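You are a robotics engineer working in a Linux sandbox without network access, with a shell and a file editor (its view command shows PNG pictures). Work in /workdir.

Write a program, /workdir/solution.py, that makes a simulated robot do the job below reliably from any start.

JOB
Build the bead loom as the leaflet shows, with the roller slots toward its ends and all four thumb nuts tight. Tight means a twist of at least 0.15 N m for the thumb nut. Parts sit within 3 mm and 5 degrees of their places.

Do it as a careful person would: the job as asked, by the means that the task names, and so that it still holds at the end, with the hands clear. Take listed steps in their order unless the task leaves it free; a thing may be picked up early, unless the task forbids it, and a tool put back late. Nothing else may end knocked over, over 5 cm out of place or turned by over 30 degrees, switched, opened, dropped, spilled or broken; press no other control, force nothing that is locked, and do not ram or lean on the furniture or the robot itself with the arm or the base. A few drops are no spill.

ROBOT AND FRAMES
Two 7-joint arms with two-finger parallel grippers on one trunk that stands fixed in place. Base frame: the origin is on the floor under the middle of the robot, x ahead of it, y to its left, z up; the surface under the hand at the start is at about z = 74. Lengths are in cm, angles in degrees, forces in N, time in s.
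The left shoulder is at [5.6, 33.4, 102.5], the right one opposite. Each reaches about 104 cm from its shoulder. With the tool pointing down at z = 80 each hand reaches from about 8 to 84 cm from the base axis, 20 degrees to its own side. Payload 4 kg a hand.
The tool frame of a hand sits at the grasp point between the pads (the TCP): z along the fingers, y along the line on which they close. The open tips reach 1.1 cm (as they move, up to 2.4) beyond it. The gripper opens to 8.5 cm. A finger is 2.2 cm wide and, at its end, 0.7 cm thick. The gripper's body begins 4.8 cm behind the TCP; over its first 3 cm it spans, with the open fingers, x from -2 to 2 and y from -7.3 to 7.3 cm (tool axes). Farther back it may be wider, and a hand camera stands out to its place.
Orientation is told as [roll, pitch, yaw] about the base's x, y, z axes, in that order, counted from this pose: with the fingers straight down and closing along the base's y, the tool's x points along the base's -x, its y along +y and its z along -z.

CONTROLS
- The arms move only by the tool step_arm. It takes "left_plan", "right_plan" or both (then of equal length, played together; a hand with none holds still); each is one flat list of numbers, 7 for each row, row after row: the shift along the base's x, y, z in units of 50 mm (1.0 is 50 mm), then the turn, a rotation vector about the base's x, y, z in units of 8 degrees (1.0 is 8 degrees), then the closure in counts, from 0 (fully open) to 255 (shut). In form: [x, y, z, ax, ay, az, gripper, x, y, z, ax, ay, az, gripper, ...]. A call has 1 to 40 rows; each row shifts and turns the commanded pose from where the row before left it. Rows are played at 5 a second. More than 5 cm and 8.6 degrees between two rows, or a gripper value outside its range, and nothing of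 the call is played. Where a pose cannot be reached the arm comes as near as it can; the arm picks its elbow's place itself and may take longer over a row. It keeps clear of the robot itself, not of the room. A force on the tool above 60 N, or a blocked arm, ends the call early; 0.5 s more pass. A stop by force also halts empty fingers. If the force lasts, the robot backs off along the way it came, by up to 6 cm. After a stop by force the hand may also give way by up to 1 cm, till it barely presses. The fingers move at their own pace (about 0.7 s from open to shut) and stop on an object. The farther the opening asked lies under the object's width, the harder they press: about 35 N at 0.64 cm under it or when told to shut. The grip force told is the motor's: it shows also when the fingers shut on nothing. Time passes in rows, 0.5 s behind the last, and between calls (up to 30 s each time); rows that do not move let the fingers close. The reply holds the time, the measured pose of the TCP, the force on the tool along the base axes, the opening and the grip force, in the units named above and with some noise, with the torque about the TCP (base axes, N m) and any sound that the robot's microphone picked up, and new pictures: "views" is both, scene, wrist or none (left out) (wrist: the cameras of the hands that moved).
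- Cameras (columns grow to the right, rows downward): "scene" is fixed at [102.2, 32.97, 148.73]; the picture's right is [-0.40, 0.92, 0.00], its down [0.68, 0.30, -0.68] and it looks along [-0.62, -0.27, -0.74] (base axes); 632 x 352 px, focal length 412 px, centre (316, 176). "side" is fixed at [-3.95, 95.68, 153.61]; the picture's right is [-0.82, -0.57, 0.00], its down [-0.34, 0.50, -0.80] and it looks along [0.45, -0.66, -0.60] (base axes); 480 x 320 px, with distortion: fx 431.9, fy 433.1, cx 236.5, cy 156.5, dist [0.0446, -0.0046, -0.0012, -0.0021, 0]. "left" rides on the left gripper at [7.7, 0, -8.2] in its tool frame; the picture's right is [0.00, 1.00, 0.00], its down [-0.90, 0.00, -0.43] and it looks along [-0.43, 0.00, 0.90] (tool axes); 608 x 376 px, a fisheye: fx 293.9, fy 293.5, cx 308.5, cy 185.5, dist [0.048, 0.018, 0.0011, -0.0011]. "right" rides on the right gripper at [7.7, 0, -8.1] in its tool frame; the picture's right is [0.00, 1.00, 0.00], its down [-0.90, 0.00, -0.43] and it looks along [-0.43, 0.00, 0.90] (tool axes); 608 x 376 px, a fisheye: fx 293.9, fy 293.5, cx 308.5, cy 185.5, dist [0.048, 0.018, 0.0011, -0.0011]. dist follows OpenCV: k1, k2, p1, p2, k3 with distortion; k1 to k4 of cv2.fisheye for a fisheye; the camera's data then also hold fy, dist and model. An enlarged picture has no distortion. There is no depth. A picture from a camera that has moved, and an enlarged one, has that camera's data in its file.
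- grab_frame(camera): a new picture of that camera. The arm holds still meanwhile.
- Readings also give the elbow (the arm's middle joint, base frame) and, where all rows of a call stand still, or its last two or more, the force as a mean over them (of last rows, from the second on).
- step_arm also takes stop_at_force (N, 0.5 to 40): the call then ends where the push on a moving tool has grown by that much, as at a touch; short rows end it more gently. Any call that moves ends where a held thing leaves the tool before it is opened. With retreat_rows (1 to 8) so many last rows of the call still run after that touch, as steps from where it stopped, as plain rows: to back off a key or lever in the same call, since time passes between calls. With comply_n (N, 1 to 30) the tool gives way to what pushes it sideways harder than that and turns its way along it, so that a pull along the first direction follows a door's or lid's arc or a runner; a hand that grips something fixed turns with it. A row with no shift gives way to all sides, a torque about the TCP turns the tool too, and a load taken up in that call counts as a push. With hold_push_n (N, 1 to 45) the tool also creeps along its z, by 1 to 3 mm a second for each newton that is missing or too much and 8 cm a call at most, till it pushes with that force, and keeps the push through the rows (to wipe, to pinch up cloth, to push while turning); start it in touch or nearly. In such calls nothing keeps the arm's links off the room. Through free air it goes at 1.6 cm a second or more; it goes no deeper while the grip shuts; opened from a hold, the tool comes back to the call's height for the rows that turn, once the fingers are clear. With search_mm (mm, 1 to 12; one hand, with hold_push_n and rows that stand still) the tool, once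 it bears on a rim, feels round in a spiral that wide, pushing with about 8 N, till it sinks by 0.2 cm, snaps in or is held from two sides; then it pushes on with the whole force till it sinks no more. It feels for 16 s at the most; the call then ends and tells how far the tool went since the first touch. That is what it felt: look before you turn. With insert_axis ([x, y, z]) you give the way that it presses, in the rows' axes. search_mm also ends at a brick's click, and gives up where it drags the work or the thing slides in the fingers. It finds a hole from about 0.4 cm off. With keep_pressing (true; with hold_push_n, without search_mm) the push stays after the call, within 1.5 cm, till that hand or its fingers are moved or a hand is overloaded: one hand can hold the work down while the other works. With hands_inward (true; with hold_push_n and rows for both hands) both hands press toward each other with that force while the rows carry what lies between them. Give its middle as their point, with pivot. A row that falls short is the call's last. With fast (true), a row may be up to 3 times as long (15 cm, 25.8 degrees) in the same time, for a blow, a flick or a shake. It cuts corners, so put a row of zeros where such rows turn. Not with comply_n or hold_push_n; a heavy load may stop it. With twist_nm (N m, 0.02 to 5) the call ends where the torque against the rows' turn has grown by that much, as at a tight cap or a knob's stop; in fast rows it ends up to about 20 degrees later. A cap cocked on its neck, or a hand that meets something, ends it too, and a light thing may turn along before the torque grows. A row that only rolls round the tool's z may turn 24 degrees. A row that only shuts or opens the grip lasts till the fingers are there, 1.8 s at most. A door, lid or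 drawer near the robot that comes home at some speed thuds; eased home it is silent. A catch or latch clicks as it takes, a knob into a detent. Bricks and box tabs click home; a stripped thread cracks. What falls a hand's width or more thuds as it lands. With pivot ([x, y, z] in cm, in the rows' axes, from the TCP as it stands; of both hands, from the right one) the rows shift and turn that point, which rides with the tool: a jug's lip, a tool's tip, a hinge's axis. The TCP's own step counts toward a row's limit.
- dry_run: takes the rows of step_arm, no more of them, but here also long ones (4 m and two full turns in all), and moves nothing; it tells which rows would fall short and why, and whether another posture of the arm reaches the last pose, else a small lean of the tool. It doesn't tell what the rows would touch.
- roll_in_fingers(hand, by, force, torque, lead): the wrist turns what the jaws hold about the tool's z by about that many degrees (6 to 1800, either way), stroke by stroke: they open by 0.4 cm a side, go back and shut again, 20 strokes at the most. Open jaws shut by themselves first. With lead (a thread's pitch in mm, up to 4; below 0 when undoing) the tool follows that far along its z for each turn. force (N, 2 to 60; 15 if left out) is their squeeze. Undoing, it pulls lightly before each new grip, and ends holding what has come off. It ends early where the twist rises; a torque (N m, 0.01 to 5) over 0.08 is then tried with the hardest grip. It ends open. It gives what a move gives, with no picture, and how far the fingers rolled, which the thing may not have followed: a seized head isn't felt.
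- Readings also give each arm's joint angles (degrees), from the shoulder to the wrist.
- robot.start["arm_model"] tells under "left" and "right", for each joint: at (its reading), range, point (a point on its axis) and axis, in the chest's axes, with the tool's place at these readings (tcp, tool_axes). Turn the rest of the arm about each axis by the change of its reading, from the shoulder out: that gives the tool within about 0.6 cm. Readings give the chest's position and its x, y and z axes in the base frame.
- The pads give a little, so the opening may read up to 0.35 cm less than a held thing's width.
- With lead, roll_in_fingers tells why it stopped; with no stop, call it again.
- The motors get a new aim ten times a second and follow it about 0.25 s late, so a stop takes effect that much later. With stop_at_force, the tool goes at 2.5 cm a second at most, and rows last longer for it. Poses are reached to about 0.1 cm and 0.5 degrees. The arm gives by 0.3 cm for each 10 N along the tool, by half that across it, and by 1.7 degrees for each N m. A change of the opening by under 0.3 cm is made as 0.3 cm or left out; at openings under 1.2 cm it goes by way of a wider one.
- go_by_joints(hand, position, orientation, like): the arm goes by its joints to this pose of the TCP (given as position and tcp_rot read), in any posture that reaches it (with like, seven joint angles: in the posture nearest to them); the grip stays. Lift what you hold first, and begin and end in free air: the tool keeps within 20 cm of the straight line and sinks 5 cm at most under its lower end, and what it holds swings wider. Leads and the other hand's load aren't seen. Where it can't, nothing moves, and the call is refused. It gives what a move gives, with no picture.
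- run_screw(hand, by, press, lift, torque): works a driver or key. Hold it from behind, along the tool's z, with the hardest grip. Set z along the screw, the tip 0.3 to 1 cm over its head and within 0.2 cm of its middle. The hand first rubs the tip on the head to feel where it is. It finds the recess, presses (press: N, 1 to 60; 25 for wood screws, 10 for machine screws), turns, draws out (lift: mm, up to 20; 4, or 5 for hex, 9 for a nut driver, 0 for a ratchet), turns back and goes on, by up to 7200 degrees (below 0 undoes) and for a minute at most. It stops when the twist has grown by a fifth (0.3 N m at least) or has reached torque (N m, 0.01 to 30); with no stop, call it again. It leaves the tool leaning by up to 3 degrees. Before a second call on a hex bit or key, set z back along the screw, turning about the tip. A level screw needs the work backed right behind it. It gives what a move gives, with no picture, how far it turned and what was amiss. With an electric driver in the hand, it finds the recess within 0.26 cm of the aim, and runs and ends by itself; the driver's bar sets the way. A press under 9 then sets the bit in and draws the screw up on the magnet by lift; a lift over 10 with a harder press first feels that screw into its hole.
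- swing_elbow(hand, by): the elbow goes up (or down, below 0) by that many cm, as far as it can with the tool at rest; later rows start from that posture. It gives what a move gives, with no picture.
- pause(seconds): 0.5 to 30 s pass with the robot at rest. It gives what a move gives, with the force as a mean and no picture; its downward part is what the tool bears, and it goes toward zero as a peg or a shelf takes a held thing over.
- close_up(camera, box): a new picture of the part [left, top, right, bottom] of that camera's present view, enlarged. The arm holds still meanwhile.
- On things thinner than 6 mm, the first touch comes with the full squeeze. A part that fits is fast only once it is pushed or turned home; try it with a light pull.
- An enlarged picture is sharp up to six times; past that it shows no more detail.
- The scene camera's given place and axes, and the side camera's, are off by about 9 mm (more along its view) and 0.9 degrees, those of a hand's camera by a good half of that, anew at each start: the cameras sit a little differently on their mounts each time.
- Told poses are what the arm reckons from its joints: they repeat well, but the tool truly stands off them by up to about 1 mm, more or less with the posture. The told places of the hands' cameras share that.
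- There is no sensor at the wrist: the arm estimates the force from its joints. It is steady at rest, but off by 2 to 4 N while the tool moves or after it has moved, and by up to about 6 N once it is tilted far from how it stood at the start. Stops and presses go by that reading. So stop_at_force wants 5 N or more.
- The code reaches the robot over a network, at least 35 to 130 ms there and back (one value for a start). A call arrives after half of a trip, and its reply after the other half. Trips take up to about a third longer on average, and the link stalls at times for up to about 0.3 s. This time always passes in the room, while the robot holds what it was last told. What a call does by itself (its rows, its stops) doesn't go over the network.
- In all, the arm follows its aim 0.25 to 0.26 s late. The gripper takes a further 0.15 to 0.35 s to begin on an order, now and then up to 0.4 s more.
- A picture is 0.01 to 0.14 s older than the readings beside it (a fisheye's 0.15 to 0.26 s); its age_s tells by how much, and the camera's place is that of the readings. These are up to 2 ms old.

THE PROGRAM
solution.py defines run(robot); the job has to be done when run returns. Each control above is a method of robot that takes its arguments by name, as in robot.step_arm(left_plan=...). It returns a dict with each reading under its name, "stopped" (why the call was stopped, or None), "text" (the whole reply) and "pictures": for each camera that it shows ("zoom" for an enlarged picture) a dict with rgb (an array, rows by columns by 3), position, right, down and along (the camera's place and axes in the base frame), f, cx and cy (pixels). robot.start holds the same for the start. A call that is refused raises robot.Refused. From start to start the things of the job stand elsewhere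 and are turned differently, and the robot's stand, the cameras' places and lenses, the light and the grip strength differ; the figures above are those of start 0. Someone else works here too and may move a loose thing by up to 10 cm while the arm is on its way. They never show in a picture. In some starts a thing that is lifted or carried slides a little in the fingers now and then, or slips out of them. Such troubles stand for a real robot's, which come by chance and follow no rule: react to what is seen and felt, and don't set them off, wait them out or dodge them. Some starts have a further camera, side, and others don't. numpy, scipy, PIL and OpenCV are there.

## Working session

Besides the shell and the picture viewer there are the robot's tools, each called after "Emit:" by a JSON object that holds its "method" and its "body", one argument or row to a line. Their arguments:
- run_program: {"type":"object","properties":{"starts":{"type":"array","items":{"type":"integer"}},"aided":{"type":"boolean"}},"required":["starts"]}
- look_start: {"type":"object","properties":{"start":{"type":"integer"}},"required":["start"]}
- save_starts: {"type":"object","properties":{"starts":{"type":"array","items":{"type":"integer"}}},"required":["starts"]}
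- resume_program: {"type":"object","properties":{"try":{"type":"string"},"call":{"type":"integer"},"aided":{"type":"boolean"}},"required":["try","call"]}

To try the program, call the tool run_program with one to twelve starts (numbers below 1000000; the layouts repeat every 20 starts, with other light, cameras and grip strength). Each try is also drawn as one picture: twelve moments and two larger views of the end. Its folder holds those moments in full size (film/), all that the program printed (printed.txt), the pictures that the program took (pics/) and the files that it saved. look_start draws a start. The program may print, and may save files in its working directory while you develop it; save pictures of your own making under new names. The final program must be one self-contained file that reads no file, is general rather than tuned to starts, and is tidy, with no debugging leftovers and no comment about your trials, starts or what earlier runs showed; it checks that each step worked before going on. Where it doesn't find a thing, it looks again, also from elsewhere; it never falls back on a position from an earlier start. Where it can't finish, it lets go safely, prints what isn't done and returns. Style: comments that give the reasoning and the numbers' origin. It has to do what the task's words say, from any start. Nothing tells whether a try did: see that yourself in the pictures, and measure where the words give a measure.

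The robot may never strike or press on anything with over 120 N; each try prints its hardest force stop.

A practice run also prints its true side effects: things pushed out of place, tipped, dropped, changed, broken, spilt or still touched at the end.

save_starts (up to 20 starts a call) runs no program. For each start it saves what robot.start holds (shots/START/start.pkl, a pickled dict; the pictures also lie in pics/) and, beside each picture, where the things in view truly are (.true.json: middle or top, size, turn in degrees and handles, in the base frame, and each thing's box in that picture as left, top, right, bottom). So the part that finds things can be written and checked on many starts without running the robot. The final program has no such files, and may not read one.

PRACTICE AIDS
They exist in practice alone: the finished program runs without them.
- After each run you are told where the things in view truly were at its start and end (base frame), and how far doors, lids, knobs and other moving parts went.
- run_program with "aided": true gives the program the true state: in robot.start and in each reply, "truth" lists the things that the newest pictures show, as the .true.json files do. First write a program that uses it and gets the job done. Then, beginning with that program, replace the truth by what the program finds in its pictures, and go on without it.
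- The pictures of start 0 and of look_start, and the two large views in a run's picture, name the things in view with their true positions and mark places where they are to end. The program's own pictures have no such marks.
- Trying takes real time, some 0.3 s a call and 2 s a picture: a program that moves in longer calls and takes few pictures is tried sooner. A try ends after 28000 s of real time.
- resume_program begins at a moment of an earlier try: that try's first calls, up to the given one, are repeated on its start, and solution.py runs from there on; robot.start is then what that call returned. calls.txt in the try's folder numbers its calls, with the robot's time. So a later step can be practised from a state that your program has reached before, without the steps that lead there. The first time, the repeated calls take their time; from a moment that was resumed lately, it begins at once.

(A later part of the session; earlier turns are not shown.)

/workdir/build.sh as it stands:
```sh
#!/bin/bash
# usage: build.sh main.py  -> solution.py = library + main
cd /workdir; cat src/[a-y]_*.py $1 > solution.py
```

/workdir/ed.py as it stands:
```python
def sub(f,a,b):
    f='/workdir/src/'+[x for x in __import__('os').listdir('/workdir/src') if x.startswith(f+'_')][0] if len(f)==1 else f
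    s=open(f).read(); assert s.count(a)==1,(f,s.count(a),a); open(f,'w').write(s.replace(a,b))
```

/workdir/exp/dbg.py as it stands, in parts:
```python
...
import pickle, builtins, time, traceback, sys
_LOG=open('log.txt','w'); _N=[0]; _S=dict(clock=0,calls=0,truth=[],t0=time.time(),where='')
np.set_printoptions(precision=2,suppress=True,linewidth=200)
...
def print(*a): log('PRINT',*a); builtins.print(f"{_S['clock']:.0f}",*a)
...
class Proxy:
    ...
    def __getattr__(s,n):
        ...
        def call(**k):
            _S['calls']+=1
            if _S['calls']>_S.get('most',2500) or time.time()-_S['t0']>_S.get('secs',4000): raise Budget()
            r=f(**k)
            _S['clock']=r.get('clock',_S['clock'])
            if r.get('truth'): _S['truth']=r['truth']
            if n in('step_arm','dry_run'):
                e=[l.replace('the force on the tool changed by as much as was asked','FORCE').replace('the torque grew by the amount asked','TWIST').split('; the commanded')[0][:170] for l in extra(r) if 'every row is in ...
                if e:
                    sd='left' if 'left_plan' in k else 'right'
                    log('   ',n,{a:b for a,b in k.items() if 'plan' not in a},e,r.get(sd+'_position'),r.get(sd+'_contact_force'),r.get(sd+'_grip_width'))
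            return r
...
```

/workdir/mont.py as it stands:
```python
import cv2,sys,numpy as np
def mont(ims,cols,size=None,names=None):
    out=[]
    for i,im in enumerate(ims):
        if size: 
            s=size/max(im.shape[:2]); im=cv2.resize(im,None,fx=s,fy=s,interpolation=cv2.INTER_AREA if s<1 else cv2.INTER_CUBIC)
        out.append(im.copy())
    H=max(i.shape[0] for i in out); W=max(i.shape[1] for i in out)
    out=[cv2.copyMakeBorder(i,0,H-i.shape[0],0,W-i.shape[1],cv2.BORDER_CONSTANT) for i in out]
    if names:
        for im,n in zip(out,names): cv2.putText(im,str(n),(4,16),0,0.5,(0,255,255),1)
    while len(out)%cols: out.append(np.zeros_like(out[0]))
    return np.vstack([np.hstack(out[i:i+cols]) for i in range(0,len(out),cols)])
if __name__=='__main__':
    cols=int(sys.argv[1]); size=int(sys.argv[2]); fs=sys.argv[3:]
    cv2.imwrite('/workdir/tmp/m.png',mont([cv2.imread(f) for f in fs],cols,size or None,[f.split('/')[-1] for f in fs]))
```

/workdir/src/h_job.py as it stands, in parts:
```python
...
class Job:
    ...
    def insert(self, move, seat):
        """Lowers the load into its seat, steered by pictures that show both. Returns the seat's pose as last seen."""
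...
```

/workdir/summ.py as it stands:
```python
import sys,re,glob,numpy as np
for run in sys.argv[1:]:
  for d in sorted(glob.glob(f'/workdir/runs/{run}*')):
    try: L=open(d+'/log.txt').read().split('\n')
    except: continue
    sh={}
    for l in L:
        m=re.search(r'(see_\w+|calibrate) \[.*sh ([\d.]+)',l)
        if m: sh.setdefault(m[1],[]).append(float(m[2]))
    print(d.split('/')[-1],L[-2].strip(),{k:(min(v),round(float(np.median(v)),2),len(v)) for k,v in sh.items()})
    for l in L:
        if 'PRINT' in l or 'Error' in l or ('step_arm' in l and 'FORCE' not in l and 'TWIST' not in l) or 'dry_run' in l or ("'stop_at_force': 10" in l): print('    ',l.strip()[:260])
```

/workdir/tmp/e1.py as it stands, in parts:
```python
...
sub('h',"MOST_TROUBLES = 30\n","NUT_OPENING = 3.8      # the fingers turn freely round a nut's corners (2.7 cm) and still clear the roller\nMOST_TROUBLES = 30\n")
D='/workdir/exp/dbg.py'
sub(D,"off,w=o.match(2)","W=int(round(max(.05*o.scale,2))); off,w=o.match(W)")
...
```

```bash
cd /workdir; python3 summ.py 019 | cut -c1-250
```

```text
019_start0 1171 #629 real 863 {'calibrate': (0.8, 1.0, 8), 'see_part': (0.81, 0.94, 26), 'see_load': (0.86, 0.91, 23), 'see_loom': (0.77, 0.87, 64), 'see_seated': (0.83, 0.94, 41)}
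     887 #485     step_arm {} ['heard: thud', 'stopped in row 7 (left hand): the held thing left the tool'] [53.29, 21.46, 89.8] [-0.5, -0.5, -0.8] 0.0
     887 #485 PRINT Trouble: a thumb nut slipped out of the fingers.
     1106 #603     step_arm {} ['stopped in row 5 (left hand): the held thing left the tool'] [69.01, 6.87, 79.78] [-1.1, -0.1, 0.0] 0.0
     1106 #603 PRINT Trouble: a thumb nut slipped out of the fingers.
     1114 #608 PRINT Trouble: no thumb nut lies so that it can be taken.
     1130 #612 PRINT Trouble: no thumb nut lies so that it can be taken.
     1139 #616 PRINT Trouble: no thumb nut lies so that it can be taken.
     1148 #620 PRINT Trouble: no thumb nut lies so that it can be taken.
     1157 #624 PRINT Trouble: no thumb nut lies so that it can be taken.
     1166 #628 PRINT Trouble: no thumb nut lies so that it can be taken.
     1171 #629 PRINT Not done: thumb nut.
019_start1 1442 #752 real 1084 {'calibrate': (0.96, 0.99, 8), 'see_part': (0.85, 0.95, 26), 'see_load': (0.84, 0.89, 29), 'see_loom': (0.65, 0.87, 84), 'see_seated': (0.85, 0.94, 60)}
     1442 #752 PRINT The loom is built and its four nuts are tight.
019_start2 1252 #676 real 916 {'calibrate': (0.89, 0.99, 8), 'see_part': (0.79, 0.95, 24), 'see_load': (0.86, 0.91, 24), 'see_loom': (0.62, 0.82, 74), 'see_seated': (0.85, 0.95, 50)}
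     193 #94     dry_run {} ['left hand would fall short: row 6, 7, 8, 9 (row 6: joint 1 at its end (1 is at the shoulder); short by 2.6 cm and 20.0 degrees; another posture of the arm reaches the las'] None None None
     193 #94 PRINT Trouble: the left arm has no posture for the grip that was meant.
     193 #96     dry_run {} ['left hand would fall short: row 2, 3 (row 2: joint 1 at its end (1 is at the shoulder); short by 7.5 cm and 0.0 degrees; another posture of the arm reaches the last pose)'] None None None
     193 #96 PRINT Trouble: the left arm has no posture for the grip that was meant.
     193 #98     dry_run {} ['left hand would fall short: row 6, 7, 8, 9 (row 6: joint 1 at its end (1 is at the shoulder); short by 1.2 cm and 8.0 degrees; another posture of the arm reaches the last'] None None None
     193 #98 PRINT Trouble: the left arm has no posture for the grip that was meant.
     193 #100     dry_run {} ['left hand would fall short: row 2, 3 (row 2: joint 1 at its end (1 is at the shoulder); short by 6.3 cm and 0.0 degrees; another posture of the arm reaches the last pose)'] None None None
     193 #100 PRINT Trouble: the left arm has no posture for the grip that was meant.
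     231 #126     dry_run {} ['left hand would fall short: row 1, 2, 3 (row 1: joint 1 at its end (1 is at the shoulder); short by 3.8 cm and 13.0 degrees; another posture of the arm reaches the last p'] None None None
     231 #126 PRINT Trouble: the left arm has no posture for the grip that was meant.
     327 #180     step_arm {'stop_at_force': 10} ['left hand out of reach, approached as far as the arm can: row 4 (row 4: joint 1 at its end (1 is at the shoulder); short by 0.8 cm and 0.0 degrees)'] [38.37, 6.72, 85.89] [0.9, 1.3, 1.8] 3.61
     327 #180 PRINT Trouble: the left hand fell short (out of reach).
     336 #186     dry_run {} ['left hand would fall short: row 8 (row 8: joint 1, 7 at its end (1 is at the shoulder); short by 6.0 cm and 0.0 degrees; another posture of the arm reaches the last pose)'] None None None
     336 #186 PRINT Trouble: the left arm has no posture for the grip that was meant.
     1252 #676 PRINT The loom is built and its four nuts are tight.
019_start3 304 #138 real 293 {'calibrate': (0.99, 1.0, 8), 'see_part': (0.92, 0.93, 4), 'see_load': (0.41, 0.62, 5), 'see_loom': (0.75, 1.0, 4), 'see_seated': (0.94, 0.94, 1)}
     182 #84 PRINT Trouble: the cheek has shifted too far in the fingers.
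     190 #88     step_arm {'stop_at_force': 10} ['stopped in row 8 (left hand): FORCE'] [33.13, 16.4, 83.29] [0.6, 1.1, 2.5] 1.2
     190 #88 PRINT Trouble: the left hand fell short (stopped in row 8 (left hand): the force on the tool changed by as much as was asked; the commanded pose now lies on the row's line, as far along as the tool got).
     208 #96     step_arm {'stop_at_force': 10} ['stopped in row 9 (left hand): FORCE'] [33.06, 16.45, 83.29] [-0.6, -0.6, 0.9] 1.2
     208 #96 PRINT Trouble: the left hand fell short (stopped in row 9 (left hand): the force on the tool changed by as much as was asked; the commanded pose now lies on the row's line, as far along as the tool got).
     226 #104     step_arm {'stop_at_force': 10} ['stopped in row 8 (left hand): FORCE'] [33.11, 16.48, 83.3] [0.0, 0.2, 0.6] 1.2
     226 #104 PRINT Trouble: the left hand fell short (stopped in row 8 (left hand): the force on the tool changed by as much as was asked; the commanded pose now lies on the row's line, as far along as the tool got).
     245 #112     step_arm {'stop_at_force': 10} ['stopped in row 8 (left hand): FORCE'] [33.08, 16.36, 83.67] [-0.2, -1.2, 1.5] 1.2
     245 #112 PRINT Trouble: the left hand fell short (stopped in row 8 (left hand): the force on the tool changed by as much as was asked; the commanded pose now lies on the row's line, as far along as the tool got).
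     263 #120     step_arm {'stop_at_force': 10} ['stopped in row 8 (left hand): FORCE'] [32.99, 16.38, 83.67] [0.4, 0.0, 1.2] 1.2
     263 #120 PRINT Trouble: the left hand fell short (stopped in row 8 (left hand): the force on the tool changed by as much as was asked; the commanded pose now lies on the row's line, as far along as the tool got).
     281 #128     step_arm {'stop_at_force': 10} ['stopped in row 8 (left hand): FORCE'] [33.01, 16.41, 83.6] [0.7, -0.2, 0.8] 1.2
     281 #128 PRINT Trouble: the left hand fell short (stopped in row 8 (left hand): the force on the tool changed by as much as was asked; the commanded pose now lies on the row's line, as far along as the tool got).
     299 #136     step_arm {'stop_at_force': 10} ['stopped in row 8 (left hand): FORCE'] [33.02, 16.41, 83.59] [-0.4, 0.1, 1.2] 1.2
     299 #136 PRINT Trouble: the left hand fell short (stopped in row 8 (left hand): the force on the tool changed by as much as was asked; the commanded pose now lies on the row's line, as far along as the tool got).
     304 #138     step_arm {} ['heard: thud', 'stopped in row 16 (left hand): the held thing left the tool'] [35.03, 42.04, 103.01] [0.3, 0.6, 1.7] 0.0
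019_start5 1289 #678 real 929 {'calibrate': (0.88, 0.97, 8), 'see_part': (0.82, 0.95, 24), 'see_load': (0.83, 0.92, 29), 'see_loom': (0.68, 0.87, 77), 'see_seated': (0.85, 0.94, 53)}
     1289 #678 PRINT The loom is built and its four nuts are tight.
019_start9 1454 #790 real 1054 {'calibrate': (0.97, 0.99, 8), 'see_part': (0.86, 0.95, 26), 'see_load': (0.54, 0.89, 29), 'see_loom': (0.64, 0.82, 89), 'see_seated': (0.8, 0.91, 65)}
     1454 #790 PRINT The loom is built and its four nuts are tight.
```

View /workdir/runs/019_start5/film.png

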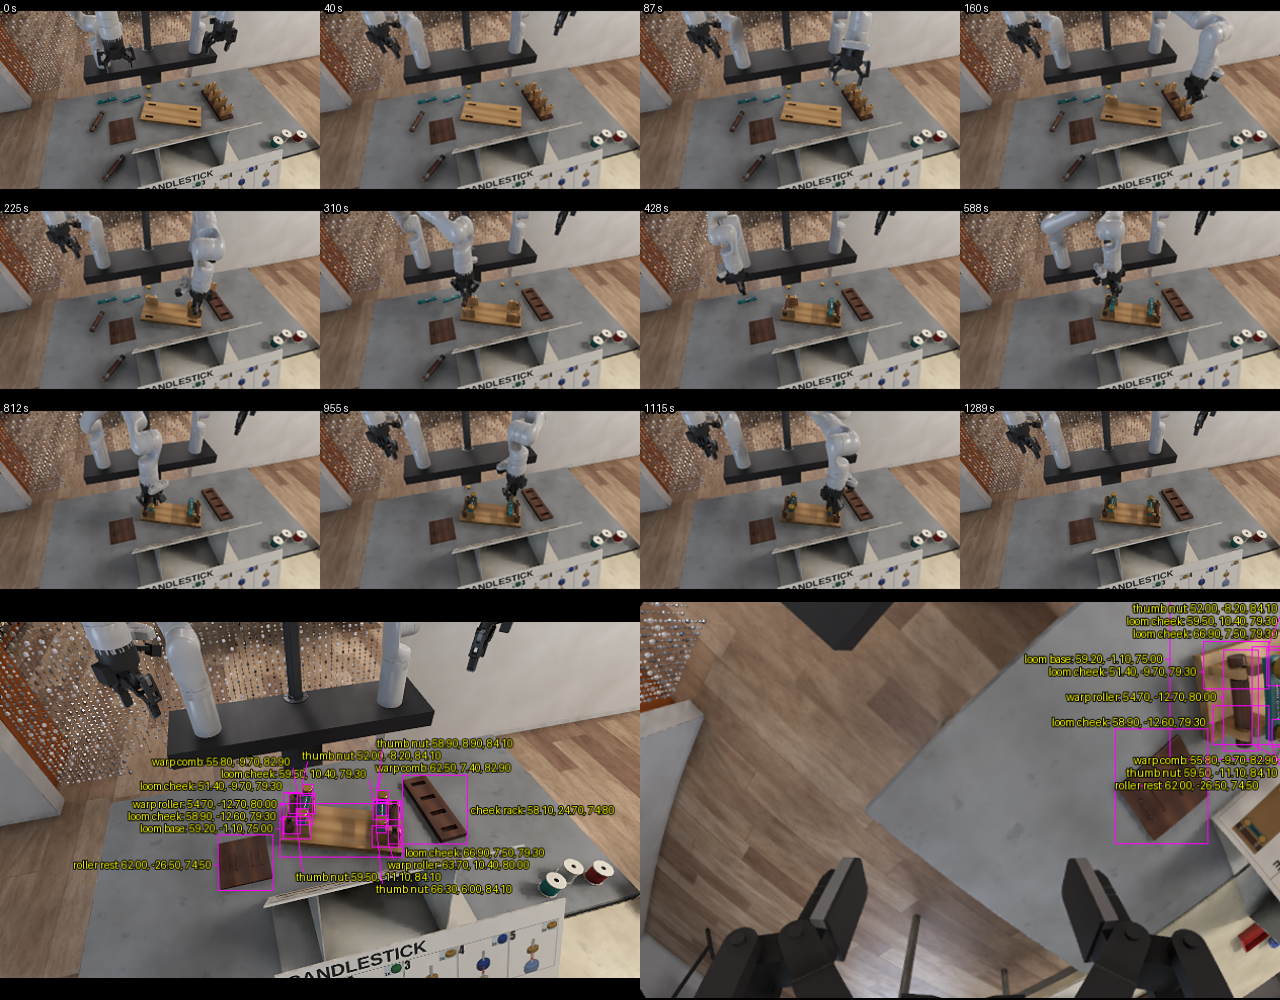

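```bash
cd /workdir/runs/019_start3; grep -n "" log.txt | sed -n '28,90p' | cut -c1-220; ls | head -60
```

```text
28:    90 #45      thumb nut [26.77 -3.5  75.22] yaw 0 tilt 0
29:    90 #45      thumb nut [32.74 -4.39 75.22] yaw -1 tilt 1
30:    90 #45      thumb nut [34.53  6.95 75.28] yaw 1 tilt 0
31:    90 #45      thumb nut [ 39.31 -15.86  75.42] yaw 1 tilt 1
32:    90 #47 take left cheek [52.41 34.67 78.68]>[50.59 -6.73 76.05] cost 0.0 lean 1/0 wind 282/322 open 2.4 
33:   125 #50    see_part [0.07 0.13 0.18 1.03 0.29 0.05] sh 0.95 n 287 d008
34:   125 #50       part [52.5  34.59 78.86] tilt 0.2
35:   130 #53    see_part [-0.02 -0.01 -0.05  0.04  0.12 -0.  ] sh 0.92 n 281 d009
36:   130 #53       part [52.49 34.6  78.81] tilt 0.3
37:   135 #56 insert left cheek [52.49 34.6  78.81]>[50.59 -6.73 76.05] cost 0.0 lean 0/0 wind 283/322 open 2.4 cheek@[-10.8  -4. ]
38:   143 #60    see_load [-0.02  0.02  0.03  0.14  0.06  0.14] sh 0.93 n 222 d010
39:   143 #60    see_loom [-0.02 -0.06  0.08 -0.01 -0.04 -0.09] sh 1.00 n 211 d011
40:   147 #63    see_load [-0.01 -0.    0.01 -0.05  0.02  0.06] sh 0.91 n 219 d012
41:   147 #63    see_loom [ 0.    0.01  0.08 -0.02 -0.04  0.06] sh 1.00 n 219 d013
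42:   155 #67 finish cheek@[-10.8  -4. ] left
43:   155 #67 see_seated left cheek@[-10.8  -4. ]
44:   155 #68    see_loom [ 0.01  0.02  0.06 -0.02 -0.05 -0.05] sh 1.00 n 293 d014
45:   155 #68    see_seated [ 0.02  0.03  0.04  0.11  0.09 -0.23] sh 0.94 n 281 d015
46:   155 #68   seated [ 0.02  0.03  0.04  0.11  0.09 -0.23]
47:   155 #70 take left cheek [46.88 34.28 78.71]>[42.6  -6.73 76.05] cost 0.0 lean 1/0 wind 103/147 open 2.4 
48:   163 #74    see_part [ 0.02  0.1   0.08  0.95  0.66 -1.47] sh 0.93 n 319 d016
49:   163 #74       part [46.93 34.23 78.78] tilt 0.0
50:   168 #77    see_part [ 0.05  0.01  0.03  0.09 -0.06  0.02] sh 0.93 n 275 d017
51:   168 #77       part [46.94 34.19 78.82] tilt 0.1
52:   173 #80 insert left cheek [46.94 34.19 78.82]>[42.6  -6.73 76.05] cost 0.0 lean 0/0 wind 103/147 open 2.4 cheek@[-10.8   4. ]
53:   182 #84    see_load [-0.04  0.    0.42 -0.05 -5.9   0.01] sh 0.41 n 156 d018
54:   182 #84    see_load [-0.99 -0.    2.93 -0.04 -6.36 -0.  ] sh 0.62 n 96 d019
55:   182 #84    see_load [-3.32 -0.    2.18  0.01 30.05  0.02] sh 0.50 n 79 d020
56:   182 #84    see_loom [-0.01 -0.16  0.11  0.   -0.13 -0.34] sh 0.75 n 423 d021
57:   182 #84 PRINT Trouble: the cheek has shifted too far in the fingers.
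58:   182 #84 put_aside left
59:   182 #85 set_down left cheek [42.67 -5.36 86.2 ]>[32.  17.  75.2] cost 0.7 lean 0/6 wind 148/192 open 2.4
60:   190 #88     step_arm {'stop_at_force': 10} ['stopped in row 8 (left hand): FORCE'] [33.13, 16.4, 83.29] [0.6, 1.1, 2.5] 1.2
61:   190 #88 PRINT Trouble: the left hand fell short (stopped in row 8 (left hand): the force on the tool changed by as much as was asked; the commanded pose now lies on the row's line, as far along as the tool got).
62:   190 #88 look_round [33.13 16.4  83.29]
63:   202 #93 take_stock  
64:   202 #93   base [46.77  4.06 74.    0.    0.   89.59] table [ 23. -55.] [83. 63.] 74.0
65:   202 #93      leaflet [63.73  0.32 80.09] yaw 1 tilt 1
66:   202 #93      cheek rack [44.15 34.06 75.05] yaw 4 tilt 0
67:   202 #93      roller rest [ 52.04 -21.49  74.35] yaw 90 tilt 0
68:   202 #93      cheek [35.75 33.39 78.79] yaw -86 tilt 1
69:   202 #93      cheek [41.34 33.88 78.71] yaw -87 tilt 0
70:   202 #93      comb [ 31.7  -14.06  74.36] yaw 88 tilt 1
71:   202 #93      comb [ 33.09 -31.85  74.38] yaw 66 tilt 2
72:   202 #93      roller [ 48.25 -37.25  75.13] yaw 164 tilt 0
73:   202 #93      roller [55.74 -1.06 75.04] yaw 87 tilt 0
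74:   202 #93      thumb nut [26.77 -3.5  75.22] yaw 0 tilt 0
75:   202 #93      thumb nut [32.74 -4.39 75.22] yaw -1 tilt 1
76:   202 #93      thumb nut [34.63  6.94 75.23] yaw -0 tilt 1
77:   202 #93      thumb nut [ 39.31 -15.86  75.42] yaw 1 tilt 1
78:   202 #93 put_aside left
79:   202 #94 set_down left cheek [31.83 18.85 95.92]>[32.  17.  75.2] cost 0.7 lean 20/6 wind 128/192 open 2.4
80:   208 #96     step_arm {'stop_at_force': 10} ['stopped in row 9 (left hand): FORCE'] [33.06, 16.45, 83.29] [-0.6, -0.6, 0.9] 1.2
81:   208 #96 PRINT Trouble: the left hand fell short (stopped in row 9 (left hand): the force on the tool changed by as much as was asked; the commanded pose now lies on the row's line, as far along as the tool got).
82:   208 #96 look_round [33.06 16.45 83.29]
83:   220 #101 take_stock  
84:   220 #101   base [46.77  4.06 74.    0.    0.   89.59] table [ 23. -55.] [83. 63.] 74.0
85:   220 #101      leaflet [63.73  0.32 80.09] yaw 1 tilt 1
86:   220 #101      cheek rack [44.15 34.06 75.05] yaw 4 tilt 0
87:   220 #101      roller rest [ 52.04 -21.49  74.35] yaw 90 tilt 0
88:   220 #101      cheek [35.79 33.39 78.85] yaw -86 tilt 0
89:   220 #101      cheek [41.34 33.88 78.71] yaw -87 tilt 0
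90:   220 #101      comb [ 31.7  -14.06  74.36] yaw 88 tilt 1
calls.txt
d000_calibrate.jpg
d001_calibrate.jpg
d002_calibrate.jpg
d003_calibrate.jpg
d004_calibrate.jpg
d005_calibrate.jpg
d006_calibrate.jpg
d007_calibrate.jpg
d008_see_part.jpg
d009_see_part.jpg
d010_see_load.jpg
d011_see_loom.jpg
d012_see_load.jpg
d013_see_loom.jpg
d014_see_loom.jpg
d015_see_seated.jpg
d016_see_part.jpg
d017_see_part.jpg
d018_see_load.jpg
d019_see_load.jpg
d020_see_load.jpg
d021_see_loom.jpg
film
film.png
log.txt
pics
printed.txt
solution.py
stock0045.pkl
stock0093.pkl
stock0101.pkl
stock0109.pkl
stock0117.pkl
stock0125.pkl
stock0133.pkl
```

```bash
cd /workdir/runs/019_start0; grep -n "" log.txt | awk '$2>=870' | grep -v "see_loom\|see_seated" | cut -c1-220 | head -120
```

```text
284:   874 #477    see_part [  0.01   0.06   0.19   0.03   0.47 -11.84] sh 0.97 n 366 d132
285:   874 #477       part [51.75 38.84 75.46] tilt 0.2
286:   879 #480    see_part [ 0.02 -0.02  0.01  0.06  0.01 -0.37] sh 0.99 n 392 d133
287:   879 #480       part [51.76 38.82 75.47] tilt 0.2
288:   884 #483 insert left thumb nut [51.76 38.82 75.47]>[55.21 -1.44 83.03] cost 1.5 lean 0/0 wind 293/255 open 3.8 thumb nut@[-9.2  4. ]
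289:   887 #485     step_arm {} ['heard: thud', 'stopped in row 7 (left hand): the held thing left the tool'] [53.29, 21.46, 89.8] [-0.5, -0.5, -0.8] 0.0
290:   887 #485 PRINT Trouble: a thumb nut slipped out of the fingers.
291:   887 #485 look_round [53.29 21.46 89.8 ]
292:   899 #489 take_stock  
293:   899 #489   base [59.23  7.7  73.88  0.    0.   90.1 ] table [ 34. -66.] [94. 67.] 73.88
294:   899 #489      leaflet [76.71 -2.55 79.13] yaw -1 tilt 0
295:   899 #489      cheek rack [52.4  30.34 74.85] yaw 172 tilt 0
296:   899 #489      roller rest [ 62.11 -15.89  74.29] yaw 95 tilt 0
297:   899 #489      thumb nut [69.06  6.89 75.2 ] yaw 15 tilt 0
298:   899 #489      thumb nut [52.81 26.88 77.01] yaw -1 tilt 1
299:   899 #491 take left thumb nut [52.81 26.88 77.01]>[63.22 16.91 83.03] cost 2.1 lean 1/0 wind 138/296 open 3.8 
300:   905 #494    see_part [ 0.02 -0.11  0.14 -0.94 -0.46 -3.65] sh 0.97 n 365 d134
301:   905 #494       part [52.83 26.79 77.16] tilt 0.3
302:   910 #497    see_part [ 0.02  0.01  0.02  0.   -0.16 -0.11] sh 0.96 n 391 d135
303:   910 #497       part [52.84 26.8  77.18] tilt 0.4
304:   914 #500 insert left thumb nut [52.84 26.8  77.18]>[63.22 16.91 83.03] cost 2.1 lean 0/0 wind 133/296 open 3.8 thumb nut@[ 9.2 -4. ]
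305:   921 #503    see_load [ 0.02 -0.01  0.02  0.64  0.1  -0.  ] sh 0.96 n 165 d136
307:   924 #506    see_load [ 0.    0.   -0.    0.05 -0.06 -0.04] sh 0.97 n 167 d138
309:   928 #508     step_arm {'stop_at_force': 6} ['stopped in row 5 (left hand): FORCE'] [63.22, 16.83, 86.94] [-0.5, -0.4, 0.6] 2.59
310:   928 #508 start_nut left 
311:   936 #510 finish thumb nut@[ 9.2 -4. ] left
312:   936 #510 tighten left thumb nut@[ 9.2 -4. ]
316:   941 #513   seated [ 0.04  0.05  0.57  0.05 -0.23  8.02]
320:   956 #521   seated [ 0.02  0.04  0.48  0.19 -0.21  8.04]
324:   972 #529   seated [ 0.02  0.06  0.43  0.17 -0.19  8.32]
325:   981 #533     step_arm {'twist_nm': 0.2} ['stopped in row 10 (left hand): TWIST'] [63.15, 16.92, 86.72] [-0.3, 0.1, 0.7] 2.59
329:   986 #537   seated [ 0.    0.01  0.37  0.33 -0.19  7.12]
333:  1001 #545   seated [ 0.05  0.06  0.34 -0.1  -0.31  7.12]
337:  1017 #553   seated [ 0.05  0.01  0.26 -0.13 -0.42  7.05]
341:  1031 #561   seated [ 0.06  0.05  0.18  0.05 -0.21  7.36]
345:  1046 #569   seated [ 0.06  0.03  0.14 -0.18 -0.18  7.88]
349:  1060 #577   seated [  0.05  -0.     0.05   0.11  -0.27 -21.67]
350:  1066 #581     step_arm {'twist_nm': 0.2} ['stopped in row 3 (left hand): TWIST'] [63.25, 16.94, 86.33] [-0.4, -0.4, 0.4] 2.59
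354:  1070 #585   seated [ 0.09  0.    0.03  0.11 -0.06 -3.08]
355:  1082 #588     step_arm {'twist_nm': 0.2} ['stopped in row 36 (left hand): TWIST'] [63.26, 16.89, 86.39] [-0.7, -0.1, -1.2] 2.59
356:  1088 #594 take left thumb nut [69.06  6.89 75.2 ]>[55.36 -1.6  83.03] cost 2.2 lean 0/0 wind 47/255 open 3.8 
357:  1097 #597    see_part [ -0.03  -0.03   0.25   0.15   0.   -11.08] sh 0.97 n 366 d160
358:  1097 #597       part [69.04  6.85 75.44] tilt 0.3
359:  1102 #600    see_part [ 0.02  0.02  0.02  0.16 -0.03  0.16] sh 0.96 n 393 d161
360:  1102 #600       part [69.06  6.87 75.47] tilt 0.2
361:  1106 #603     step_arm {} ['stopped in row 5 (left hand): the held thing left the tool'] [69.01, 6.87, 79.78] [-1.1, -0.1, 0.0] 0.0
362:  1106 #603 PRINT Trouble: a thumb nut slipped out of the fingers.
363:  1106 #603 look_round [69.01  6.87 79.78]
364:  1114 #608 take_stock  
365:  1114 #608   base [59.18  7.78 73.88  0.    0.   89.83] table [ 34. -66.] [94. 67.] 73.88
366:  1114 #608      leaflet [76.71 -2.55 79.13] yaw -1 tilt 0
367:  1114 #608      cheek rack [52.4  30.34 74.85] yaw 172 tilt 0
368:  1114 #608      roller rest [ 62.11 -15.89  74.29] yaw 95 tilt 0
369:  1114 #608      thumb nut [69.97  9.11 75.28] yaw -113 tilt 90
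370:  1114 #608 PRINT Trouble: no thumb nut lies so that it can be taken.
371:  1114 #608 look_round [69.97  9.11 75.28]
372:  1130 #612 take_stock  
373:  1130 #612   base [59.21  7.7  73.88  0.    0.   90.01] table [ 34. -66.] [94. 67.] 73.88
374:  1130 #612      leaflet [76.71 -2.55 79.13] yaw -1 tilt 0
375:  1130 #612      cheek rack [52.4  30.34 74.85] yaw 172 tilt 0
376:  1130 #612      roller rest [ 62.11 -15.89  74.29] yaw 95 tilt 0
377:  1130 #612      thumb nut [69.96  9.03 75.16] yaw -134 tilt 90
378:  1130 #612 PRINT Trouble: no thumb nut lies so that it can be taken.
379:  1130 #612 look_round [69.96  9.03 75.16]
380:  1139 #616 take_stock  
381:  1139 #616   base [59.23  7.67 73.88  0.    0.   89.94] table [ 34. -66.] [94. 67.] 73.88
382:  1139 #616      leaflet [76.71 -2.55 79.13] yaw -1 tilt 0
383:  1139 #616      cheek rack [52.4  30.34 74.85] yaw 172 tilt 0
384:  1139 #616      roller rest [ 62.11 -15.89  74.29] yaw 95 tilt 0
385:  1139 #616      thumb nut [69.99  8.97 75.13] yaw -166 tilt 90
386:  1139 #616 PRINT Trouble: no thumb nut lies so that it can be taken.
387:  1139 #616 look_round [69.99  8.97 75.13]
388:  1148 #620 take_stock  
389:  1148 #620   base [59.23  7.71 73.88  0.    0.   90.  ] table [ 34. -66.] [94. 67.] 73.88
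390:  1148 #620      leaflet [76.71 -2.55 79.13] yaw -1 tilt 0
391:  1148 #620      cheek rack [52.4  30.34 74.85] yaw 172 tilt 0
392:  1148 #620      roller rest [ 62.11 -15.89  74.29] yaw 95 tilt 0
393:  1148 #620      thumb nut [69.99  9.01 75.14] yaw -145 tilt 90
394:  1148 #620 PRINT Trouble: no thumb nut lies so that it can be taken.
395:  1148 #620 look_round [69.99  9.01 75.14]
396:  1157 #624 take_stock  
397:  1157 #624   base [59.18  7.67 73.88  0.    0.   90.02] table [ 34. -66.] [94. 67.] 73.88
398:  1157 #624      leaflet [76.71 -2.55 79.13] yaw -1 tilt 0
399:  1157 #624      cheek rack [52.4  30.34 74.85] yaw 172 tilt 0
400:  1157 #624      roller rest [ 62.11 -15.89  74.29] yaw 95 tilt 0
401:  1157 #624      thumb nut [69.96  9.   75.08] yaw -179 tilt 90
402:  1157 #624 PRINT Trouble: no thumb nut lies so that it can be taken.
403:  1157 #624 look_round [69.96  9.   75.08]
404:  1166 #628 take_stock  
405:  1166 #628   base [59.24  7.69 73.88  0.    0.   90.02] table [ 34. -66.] [94. 67.] 73.88
406:  1166 #628      leaflet [76.71 -2.55 79.13] yaw -1 tilt 0
407:  1166 #628      cheek rack [52.4  30.34 74.85] yaw 172 tilt 0
408:  1166 #628      roller rest [ 62.11 -15.89  74.29] yaw 95 tilt 0
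409:  1166 #628      thumb nut [69.99  9.   75.16] yaw 163 tilt 90
410:  1166 #628 PRINT Trouble: no thumb nut lies so that it can be taken.
411:  1171 #629 PRINT Not done: thumb nut.
412:  1171 #629 real 863
```

```bash
cd /workdir; python3 mont.py 2 640 runs/019_start3/d01[789]*.jpg runs/019_start3/d021*.jpg; cp tmp/m.png tmp/m1.png; ls runs/019_start0/pics | tail -5; python3 mont.py 2 640 $(ls runs/019_start0/pics/*.png | tail -4)
```

```text
675_left.png
677_left.json
677_left.png
679_left.json
679_left.png
```

View /workdir/tmp/m1.png

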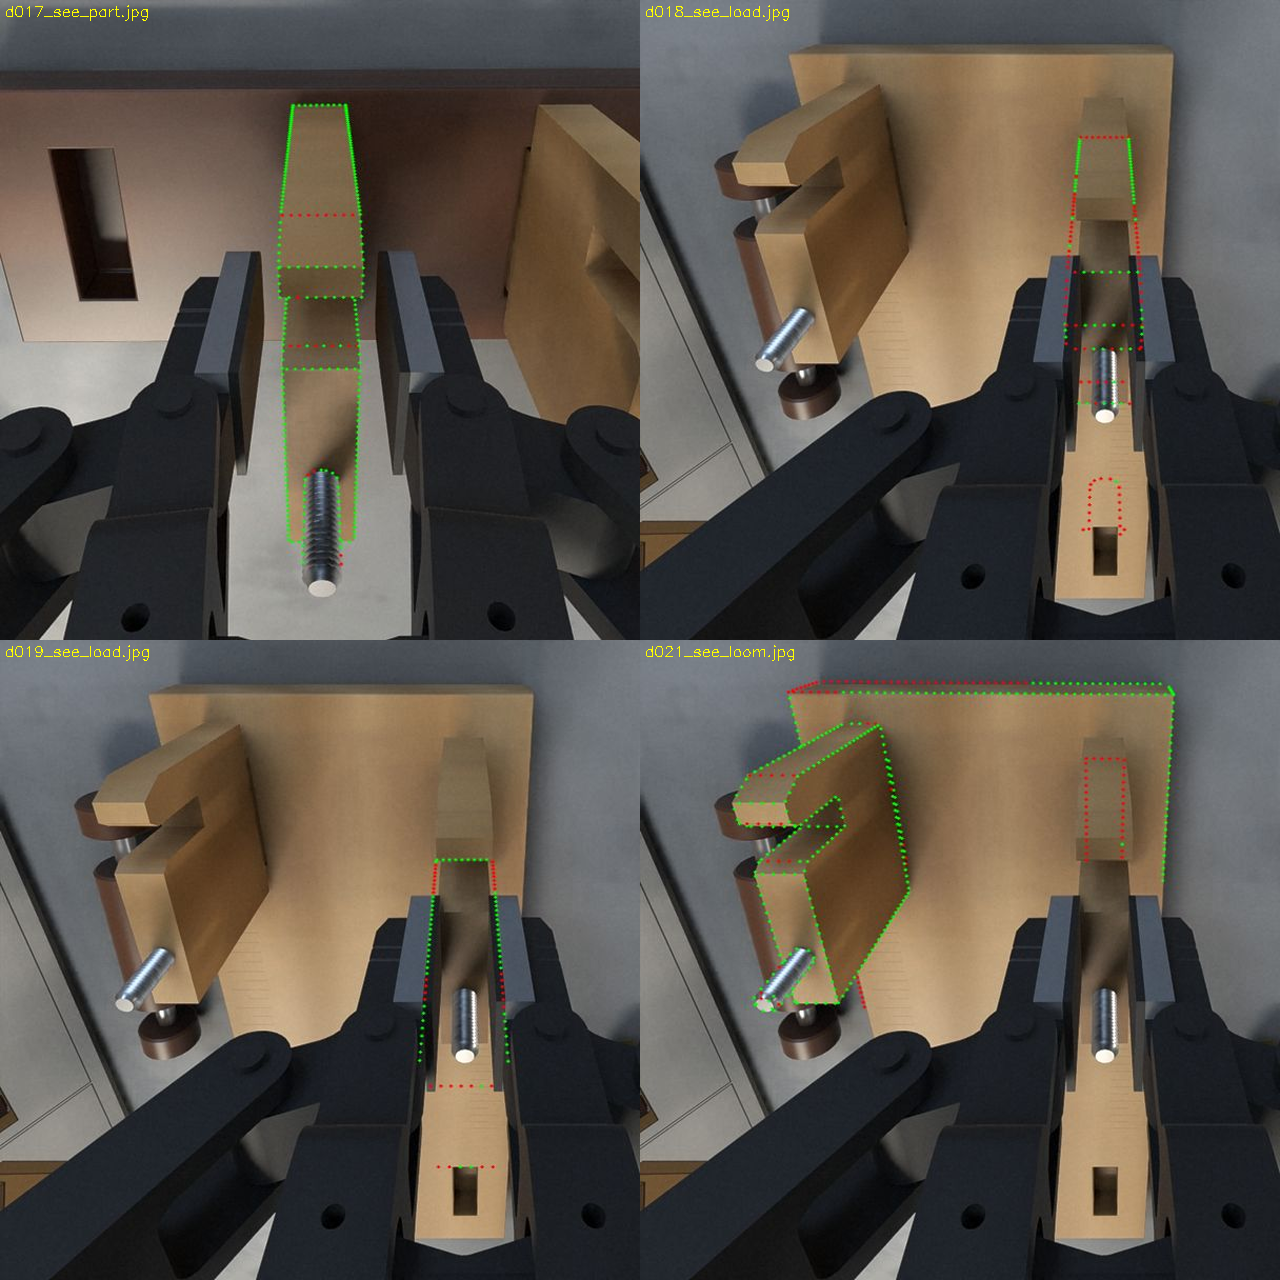

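View /workdir/tmp/m.png

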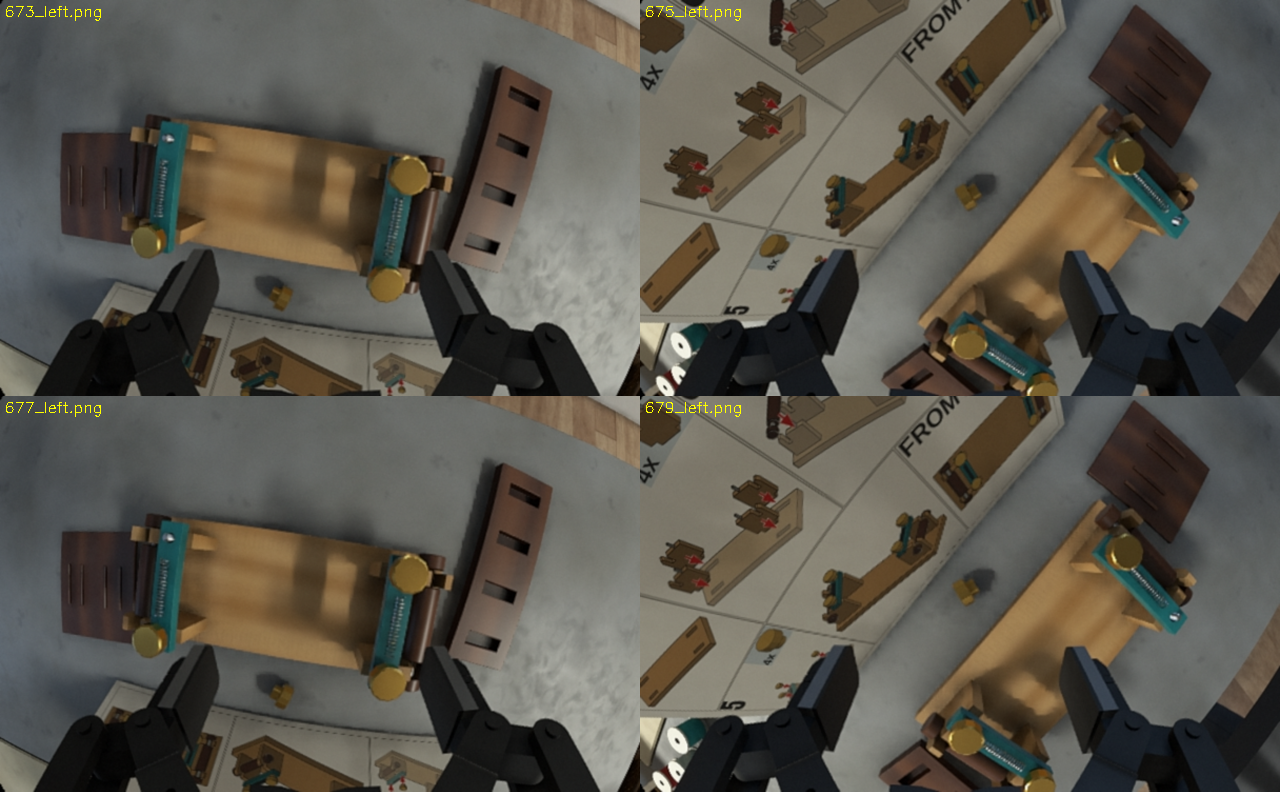

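```bash
cd /workdir/runs/019_start2; grep -n "" log.txt | awk '$2>=120 && $2<=420' | grep -v "see_lo\|see_seated\|see_part\|  part\| seated\|yaw" | cut -c1-220 | head -60; sed -n 85,100p calls.txt | cut -c1-250; cd /workdir; python3 -c "
import pickle,numpy as np
s=pickle.load(open('shots/0/start.pkl','rb'))
for k in ('left','right'): print(k,s['arm_model'][k])"
```

```text
37:   131 #56 insert left cheek [53.76 37.35 78.75]>[47.52 19.74 76.08] cost 0.0 lean 0/0 wind 277/118 open 2.4 cheek@[10.8  4. ]
42:   149 #65     step_arm {'stop_at_force': 9} ['stopped in row 9 (left hand): FORCE'] [47.55, 19.75, 81.06] [1.6, 0.8, 1.2] 1.2
43:   153 #67 finish cheek@[10.8  4. ] left
48:   153 #70 take left cheek [48.18 37.08 78.7 ]>[55.53 19.73 76.08] cost 0.0 lean 0/0 wind 277/115 open 2.4 
53:   171 #80 insert left cheek [48.17 37.14 78.8 ]>[55.53 19.73 76.08] cost 0.0 lean 0/0 wind 277/115 open 2.4 cheek@[10.8 -4. ]
58:   193 #91 finish cheek@[10.8 -4. ] left
63:   193 #94     dry_run {} ['left hand would fall short: row 6, 7, 8, 9 (row 6: joint 1 at its end (1 is at the shoulder); short by 2.6 cm and 20.0 degrees; another posture of the arm reaches the las'] None None None
64:   193 #94 PRINT Trouble: the left arm has no posture for the grip that was meant.
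65:   193 #96     dry_run {} ['left hand would fall short: row 2, 3 (row 2: joint 1 at its end (1 is at the shoulder); short by 7.5 cm and 0.0 degrees; another posture of the arm reaches the last pose)'] None None None
66:   193 #96 PRINT Trouble: the left arm has no posture for the grip that was meant.
67:   193 #98     dry_run {} ['left hand would fall short: row 6, 7, 8, 9 (row 6: joint 1 at its end (1 is at the shoulder); short by 1.2 cm and 8.0 degrees; another posture of the arm reaches the last'] None None None
68:   193 #98 PRINT Trouble: the left arm has no posture for the grip that was meant.
69:   193 #100     dry_run {} ['left hand would fall short: row 2, 3 (row 2: joint 1 at its end (1 is at the shoulder); short by 6.3 cm and 0.0 degrees; another posture of the arm reaches the last pose)'] None None None
70:   193 #100 PRINT Trouble: the left arm has no posture for the grip that was meant.
71:   193 #102 take left cheek [59.4  37.59 78.73]>[55.46 -1.89 76.08] cost 1.3 lean 15/15 wind 76/116 open 2.4 
76:   211 #112 insert left cheek [59.36 37.59 78.76]>[55.46 -1.89 76.08] cost 1.3 lean 15/15 wind 76/116 open 2.4 cheek@[-10.8  -4. ]
81:   231 #123 finish cheek@[-10.8  -4. ] left
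86:   231 #126     dry_run {} ['left hand would fall short: row 1, 2, 3 (row 1: joint 1 at its end (1 is at the shoulder); short by 3.8 cm and 13.0 degrees; another posture of the arm reaches the last p'] None None None
87:   231 #126 PRINT Trouble: the left arm has no posture for the grip that was meant.
88:   231 #128 take left cheek [64.96 37.82 78.69]>[47.51 -1.84 76.08] cost 1.3 lean 15/15 wind 80/116 open 2.4 
93:   247 #138 insert left cheek [64.98 37.82 78.75]>[47.51 -1.84 76.08] cost 1.3 lean 15/15 wind 80/116 open 2.4 cheek@[-10.8   4. ]
98:   267 #149 finish cheek@[-10.8   4. ] left
103:   276 #154 take right roller [ 50.02 -31.04  75.15]>[51.53 -3.43 80.08] cost 0.2 lean 0/0 wind 230/44 open 3.5 
108:   294 #163 insert right roller [ 50.04 -31.06  75.33]>[51.53 -3.43 80.08] cost 0.2 lean 0/0 wind 231/44 open 3.5 roller@[-12.4   0. ]
113:   312 #172     step_arm {'stop_at_force': 9} ['stopped in row 16 (right hand): FORCE'] [51.54, -3.36, 81.83] [1.3, -0.4, 4.2] 2.41
114:   316 #174 finish roller@[-12.4   0. ] right
119:   322 #178 take left roller [38.68  7.23 75.29]>[51.66 21.38 80.08] cost 0.4 lean 5/5 wind 128/202 open 3.5 
120:   327 #180     step_arm {'stop_at_force': 10} ['left hand out of reach, approached as far as the arm can: row 4 (row 4: joint 1 at its end (1 is at the shoulder); short by 0.8 cm and 0.0 degrees)'] [38.37, 6.72, 85.
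121:   327 #180 PRINT Trouble: the left hand fell short (out of reach).
122:   327 #180 look_round [38.37  6.72 85.89]
123:   336 #185 take_stock  
124:   336 #185   base [51.55  8.93 74.03  0.    0.   89.87] table [ 29. -50.] [89. 67.] 74.03
135:   336 #186     dry_run {} ['left hand would fall short: row 8 (row 8: joint 1, 7 at its end (1 is at the shoulder); short by 6.0 cm and 0.0 degrees; another posture of the arm reaches the last pose)'] None None None
136:   336 #186 PRINT Trouble: the left arm has no posture for the grip that was meant.
137:   343 #189 take right roller [38.64  7.21 75.16]>[51.58 21.33 80.08] cost 1.3 lean 10/10 wind 177/67 open 3.5 
142:   359 #198 insert right roller [38.62  7.3  75.33]>[51.58 21.33 80.08] cost 1.3 lean 10/10 wind 178/67 open 3.5 roller@[12.4  0. ]
147:   379 #209 finish roller@[12.4  0. ] right
152:   387 #214 take left comb [ 38.04 -23.46  74.53]>[51.54 18.19 82.08] cost 0.0 lean 1/0 wind 66/208 open 3.2 
157:   407 #223 insert left comb [ 38.03 -23.51  74.51]>[51.54 18.19 82.08] cost 0.0 lean 1/0 wind 65/208 open 3.2 comb@[9.2 0. ]
85 183.2 s step_arm
86 185.1 s step_arm
87 185.2 s close_up
88 186.9 s step_arm
89 189.2 s step_arm
90 191.2 s step_arm
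91 193.0 s step_arm
92 193.0 s close_up
93 194.3 s dry_run
94 194.4 s dry_run
95 195.0 s dry_run
96 195.1 s dry_run
97 195.7 s dry_run
98 195.8 s dry_run
99 196.4 s dry_run
100 196.5 s dry_run
left {'at': [-46.13, 30.08, -81.13, 86.26, 29.71, 88.75, 145.61], 'range': [[-175.0, 175.0], [-126.0, 126.0], [-175.0, 175.0], [2.0, 145.0], [-175.0, 175.0], [-117.0, 117.0], [-175.0, 175.0]], 'point': [[6.0, 33.0, -12.84], [5.61, 33.37, 0.0], [12.46, 41.42, 18.21], [19.46, 48.56, 36.73], [36.36, 36.34, 36.61], [45.1, 30.36, 36.39], [45.11, 30.34, 19.65]], 'axis': [[0.0, 0.0, -1.0], [-0.721, 0.693, 0.0], [0.3473, 0.3613, 0.8654], [0.4814, 0.7232, -0.4952], [0.8257, -0.5637, -0.0207], [0.5639, 0.8259, 0.0004], [0.0012, -0.0003, -1.0]], 'slides': [False, False, False, False, False, False, False], 'tcp': [45.13, 30.33, 5.44], 'tool_axes': [[-1.0, -0.0011, -0.0012], [-0.0011, 1.0, -0.0003], [0.0012, -0.0003, -1.0]]}
right {'at': [42.68, 21.89, -2.86, 90.83, 1.07, 67.24, 134.23], 'range': [[-175.0, 175.0], [-126.0, 126.0], [-175.0, 175.0], [2.0, 145.0], [-175.0, 175.0], [-117.0, 117.0], [-175.0, 175.0]], 'point': [[6.0, -33.0, -12.84], [6.36, -33.4, 0.0], [12.56, -28.55, 19.52], [17.88, -22.78, 39.05], [30.83, -8.55, 31.02], [37.64, -1.53, 26.93], [37.62, -1.49, 10.19]], 'axis': [[0.0, 0.0, 1.0], [-0.6779, 0.7351, 0.0], [-0.2741, -0.2528, -0.9279], [-0.7111, 0.7028, 0.0186], [-0.6434, -0.6612, 0.3859], [-0.7163, 0.6978, 0.0014], [0.0002, -0.0018, 1.0]], 'slides': [False, False, False, False, False, False, False], 'tcp': [37.62, -1.47, -4.02], 'tool_axes': [[-1.0, 0.0003, 0.0002], [0.0003, 1.0, 0.0018], [-0.0002, 0.0018, -1.0]]}
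```

```bash
cd /workdir; cat > tmp/e2.py <<'EOF'
import sys; sys.path.insert(0,'/workdir')
from ed import sub
D='/workdir/exp/dbg.py'
sub(D,"            if n in('step_arm','dry_run'):\n","""            if n in('step_arm','go_by_joints','swing_elbow'):
                sd=k.get('hand') or ('left' if 'left_plan' in k else 'right')
                builtins.print(_S['calls'],sd,*[np.round(r[sd+'_'+q]).astype(int).tolist() for q in('position','tcp_rot','joint angles','elbow')],file=_J,flush=True)
            if n in('step_arm','dry_run'):
""")
sub(D,"_LOG=open('log.txt','w');","_LOG=open('log.txt','w'); _J=open('joints.txt','w');")
EOF
python3 tmp/e2.py; echo "_S['most']=100" > exp/short.py; ./build.sh "exp/dbg.py exp/short.py"; cd tmp; python3 -c "
import sys; sys.path.insert(0,'/workdir'); import solution; print(solution._S)"
```

```text
{'clock': 0, 'calls': 0, 'truth': [], 't0': 1798401014.6483955, 'where': '', 'most': 100}
```

Emit:
{"method": "run_program", "body": {
  "starts": [2]
}}

```text
start 2: the program ran to its end; ended at 198 s after 100 calls; force stops 0; side effects: none; picture: runs/020_start2/film.png
truly, at the start (base frame, cm): loom base middle [51.5, 9.0, 75.0], turned -90.0 degrees; loom cheek middle [48.2, 37.1, 79.0], turned -88.0 degrees; loom cheek middle [53.7, 37.3, 79.0], turned -88.0 degrees; loom cheek middle [59.3, 37.6, 79.0], turned -88.0 degrees; loom cheek middle [64.9, 37.8, 79.0], turned -88.0 degrees; warp roller middle [38.6, 7.3, 75.2], turned 157.0 degrees; warp comb middle [39.5, -5.6, 74.9], turned 21.0 degrees; warp roller middle [50.1, -31.1, 75.2], turned -127.0 degrees; warp comb middle [38.0, -23.5, 74.9], turned 86.0 degrees; thumb nut middle [31.3, 2.4, 75.0], turned 126.0 degrees; thumb nut middle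 [49.3, 28.1, 75.0], turned 139.0 degrees; thumb nut middle [39.5, 23.0, 75.0], turned 123.0 degrees; thumb nut middle [61.7, 7.8, 75.0], turned 39.0 degrees; roller rest middle [56.0, -19.0, 74.5], turned -99.0 degrees; cheek rack middle [56.5, 37.5, 74.8], turned -88.0 degrees; leaflet middle [76.2, 7.7, 87.3], turned -90.0 degrees
truly, at the end (base frame, cm): loom base middle [51.5, 9.0, 75.0], turned -90.0 degrees; loom cheek middle [55.5, 19.8, 79.3], turned 90.0 degrees; loom cheek middle [47.5, 19.8, 79.3], turned 90.0 degrees; loom cheek middle [59.3, 37.6, 79.0], turned -88.0 degrees; loom cheek middle [64.9, 37.8, 79.0], turned -88.0 degrees; warp roller middle [38.6, 7.3, 75.2], turned 157.0 degrees; warp comb middle [39.5, -5.6, 74.9], turned 21.0 degrees; warp roller middle [50.1, -31.1, 75.2], turned -127.0 degrees; warp comb middle [38.0, -23.5, 74.9], turned 86.0 degrees; thumb nut middle [31.3, 2.4, 75.0], turned 126.0 degrees; thumb nut middle [49.3, 28.1, 75.0], turned 139.0 degrees; thumb nut middle [39.5, 23.0, 75.0], turned 123.0 degrees; thumb nut middle [61.7, 7.8, 75.0], turned 39.0 degrees; cheek rack middle [56.5, 37.5, 74.8], turned -88.0 degrees; leaflet middle [76.2, 7.7, 87.3], turned -90.0 degrees; roller rest middle [56.0, -19.0, 74.5], turned -99.0 degrees
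194 Trouble: the left arm has no posture for the grip that was meant.
194 Trouble: the left arm has no posture for the grip that was meant.
194 Trouble: the left arm has no posture for the grip that was meant.
194 Trouble: the left arm has no posture for the grip that was meant.
194 BUDGET
```

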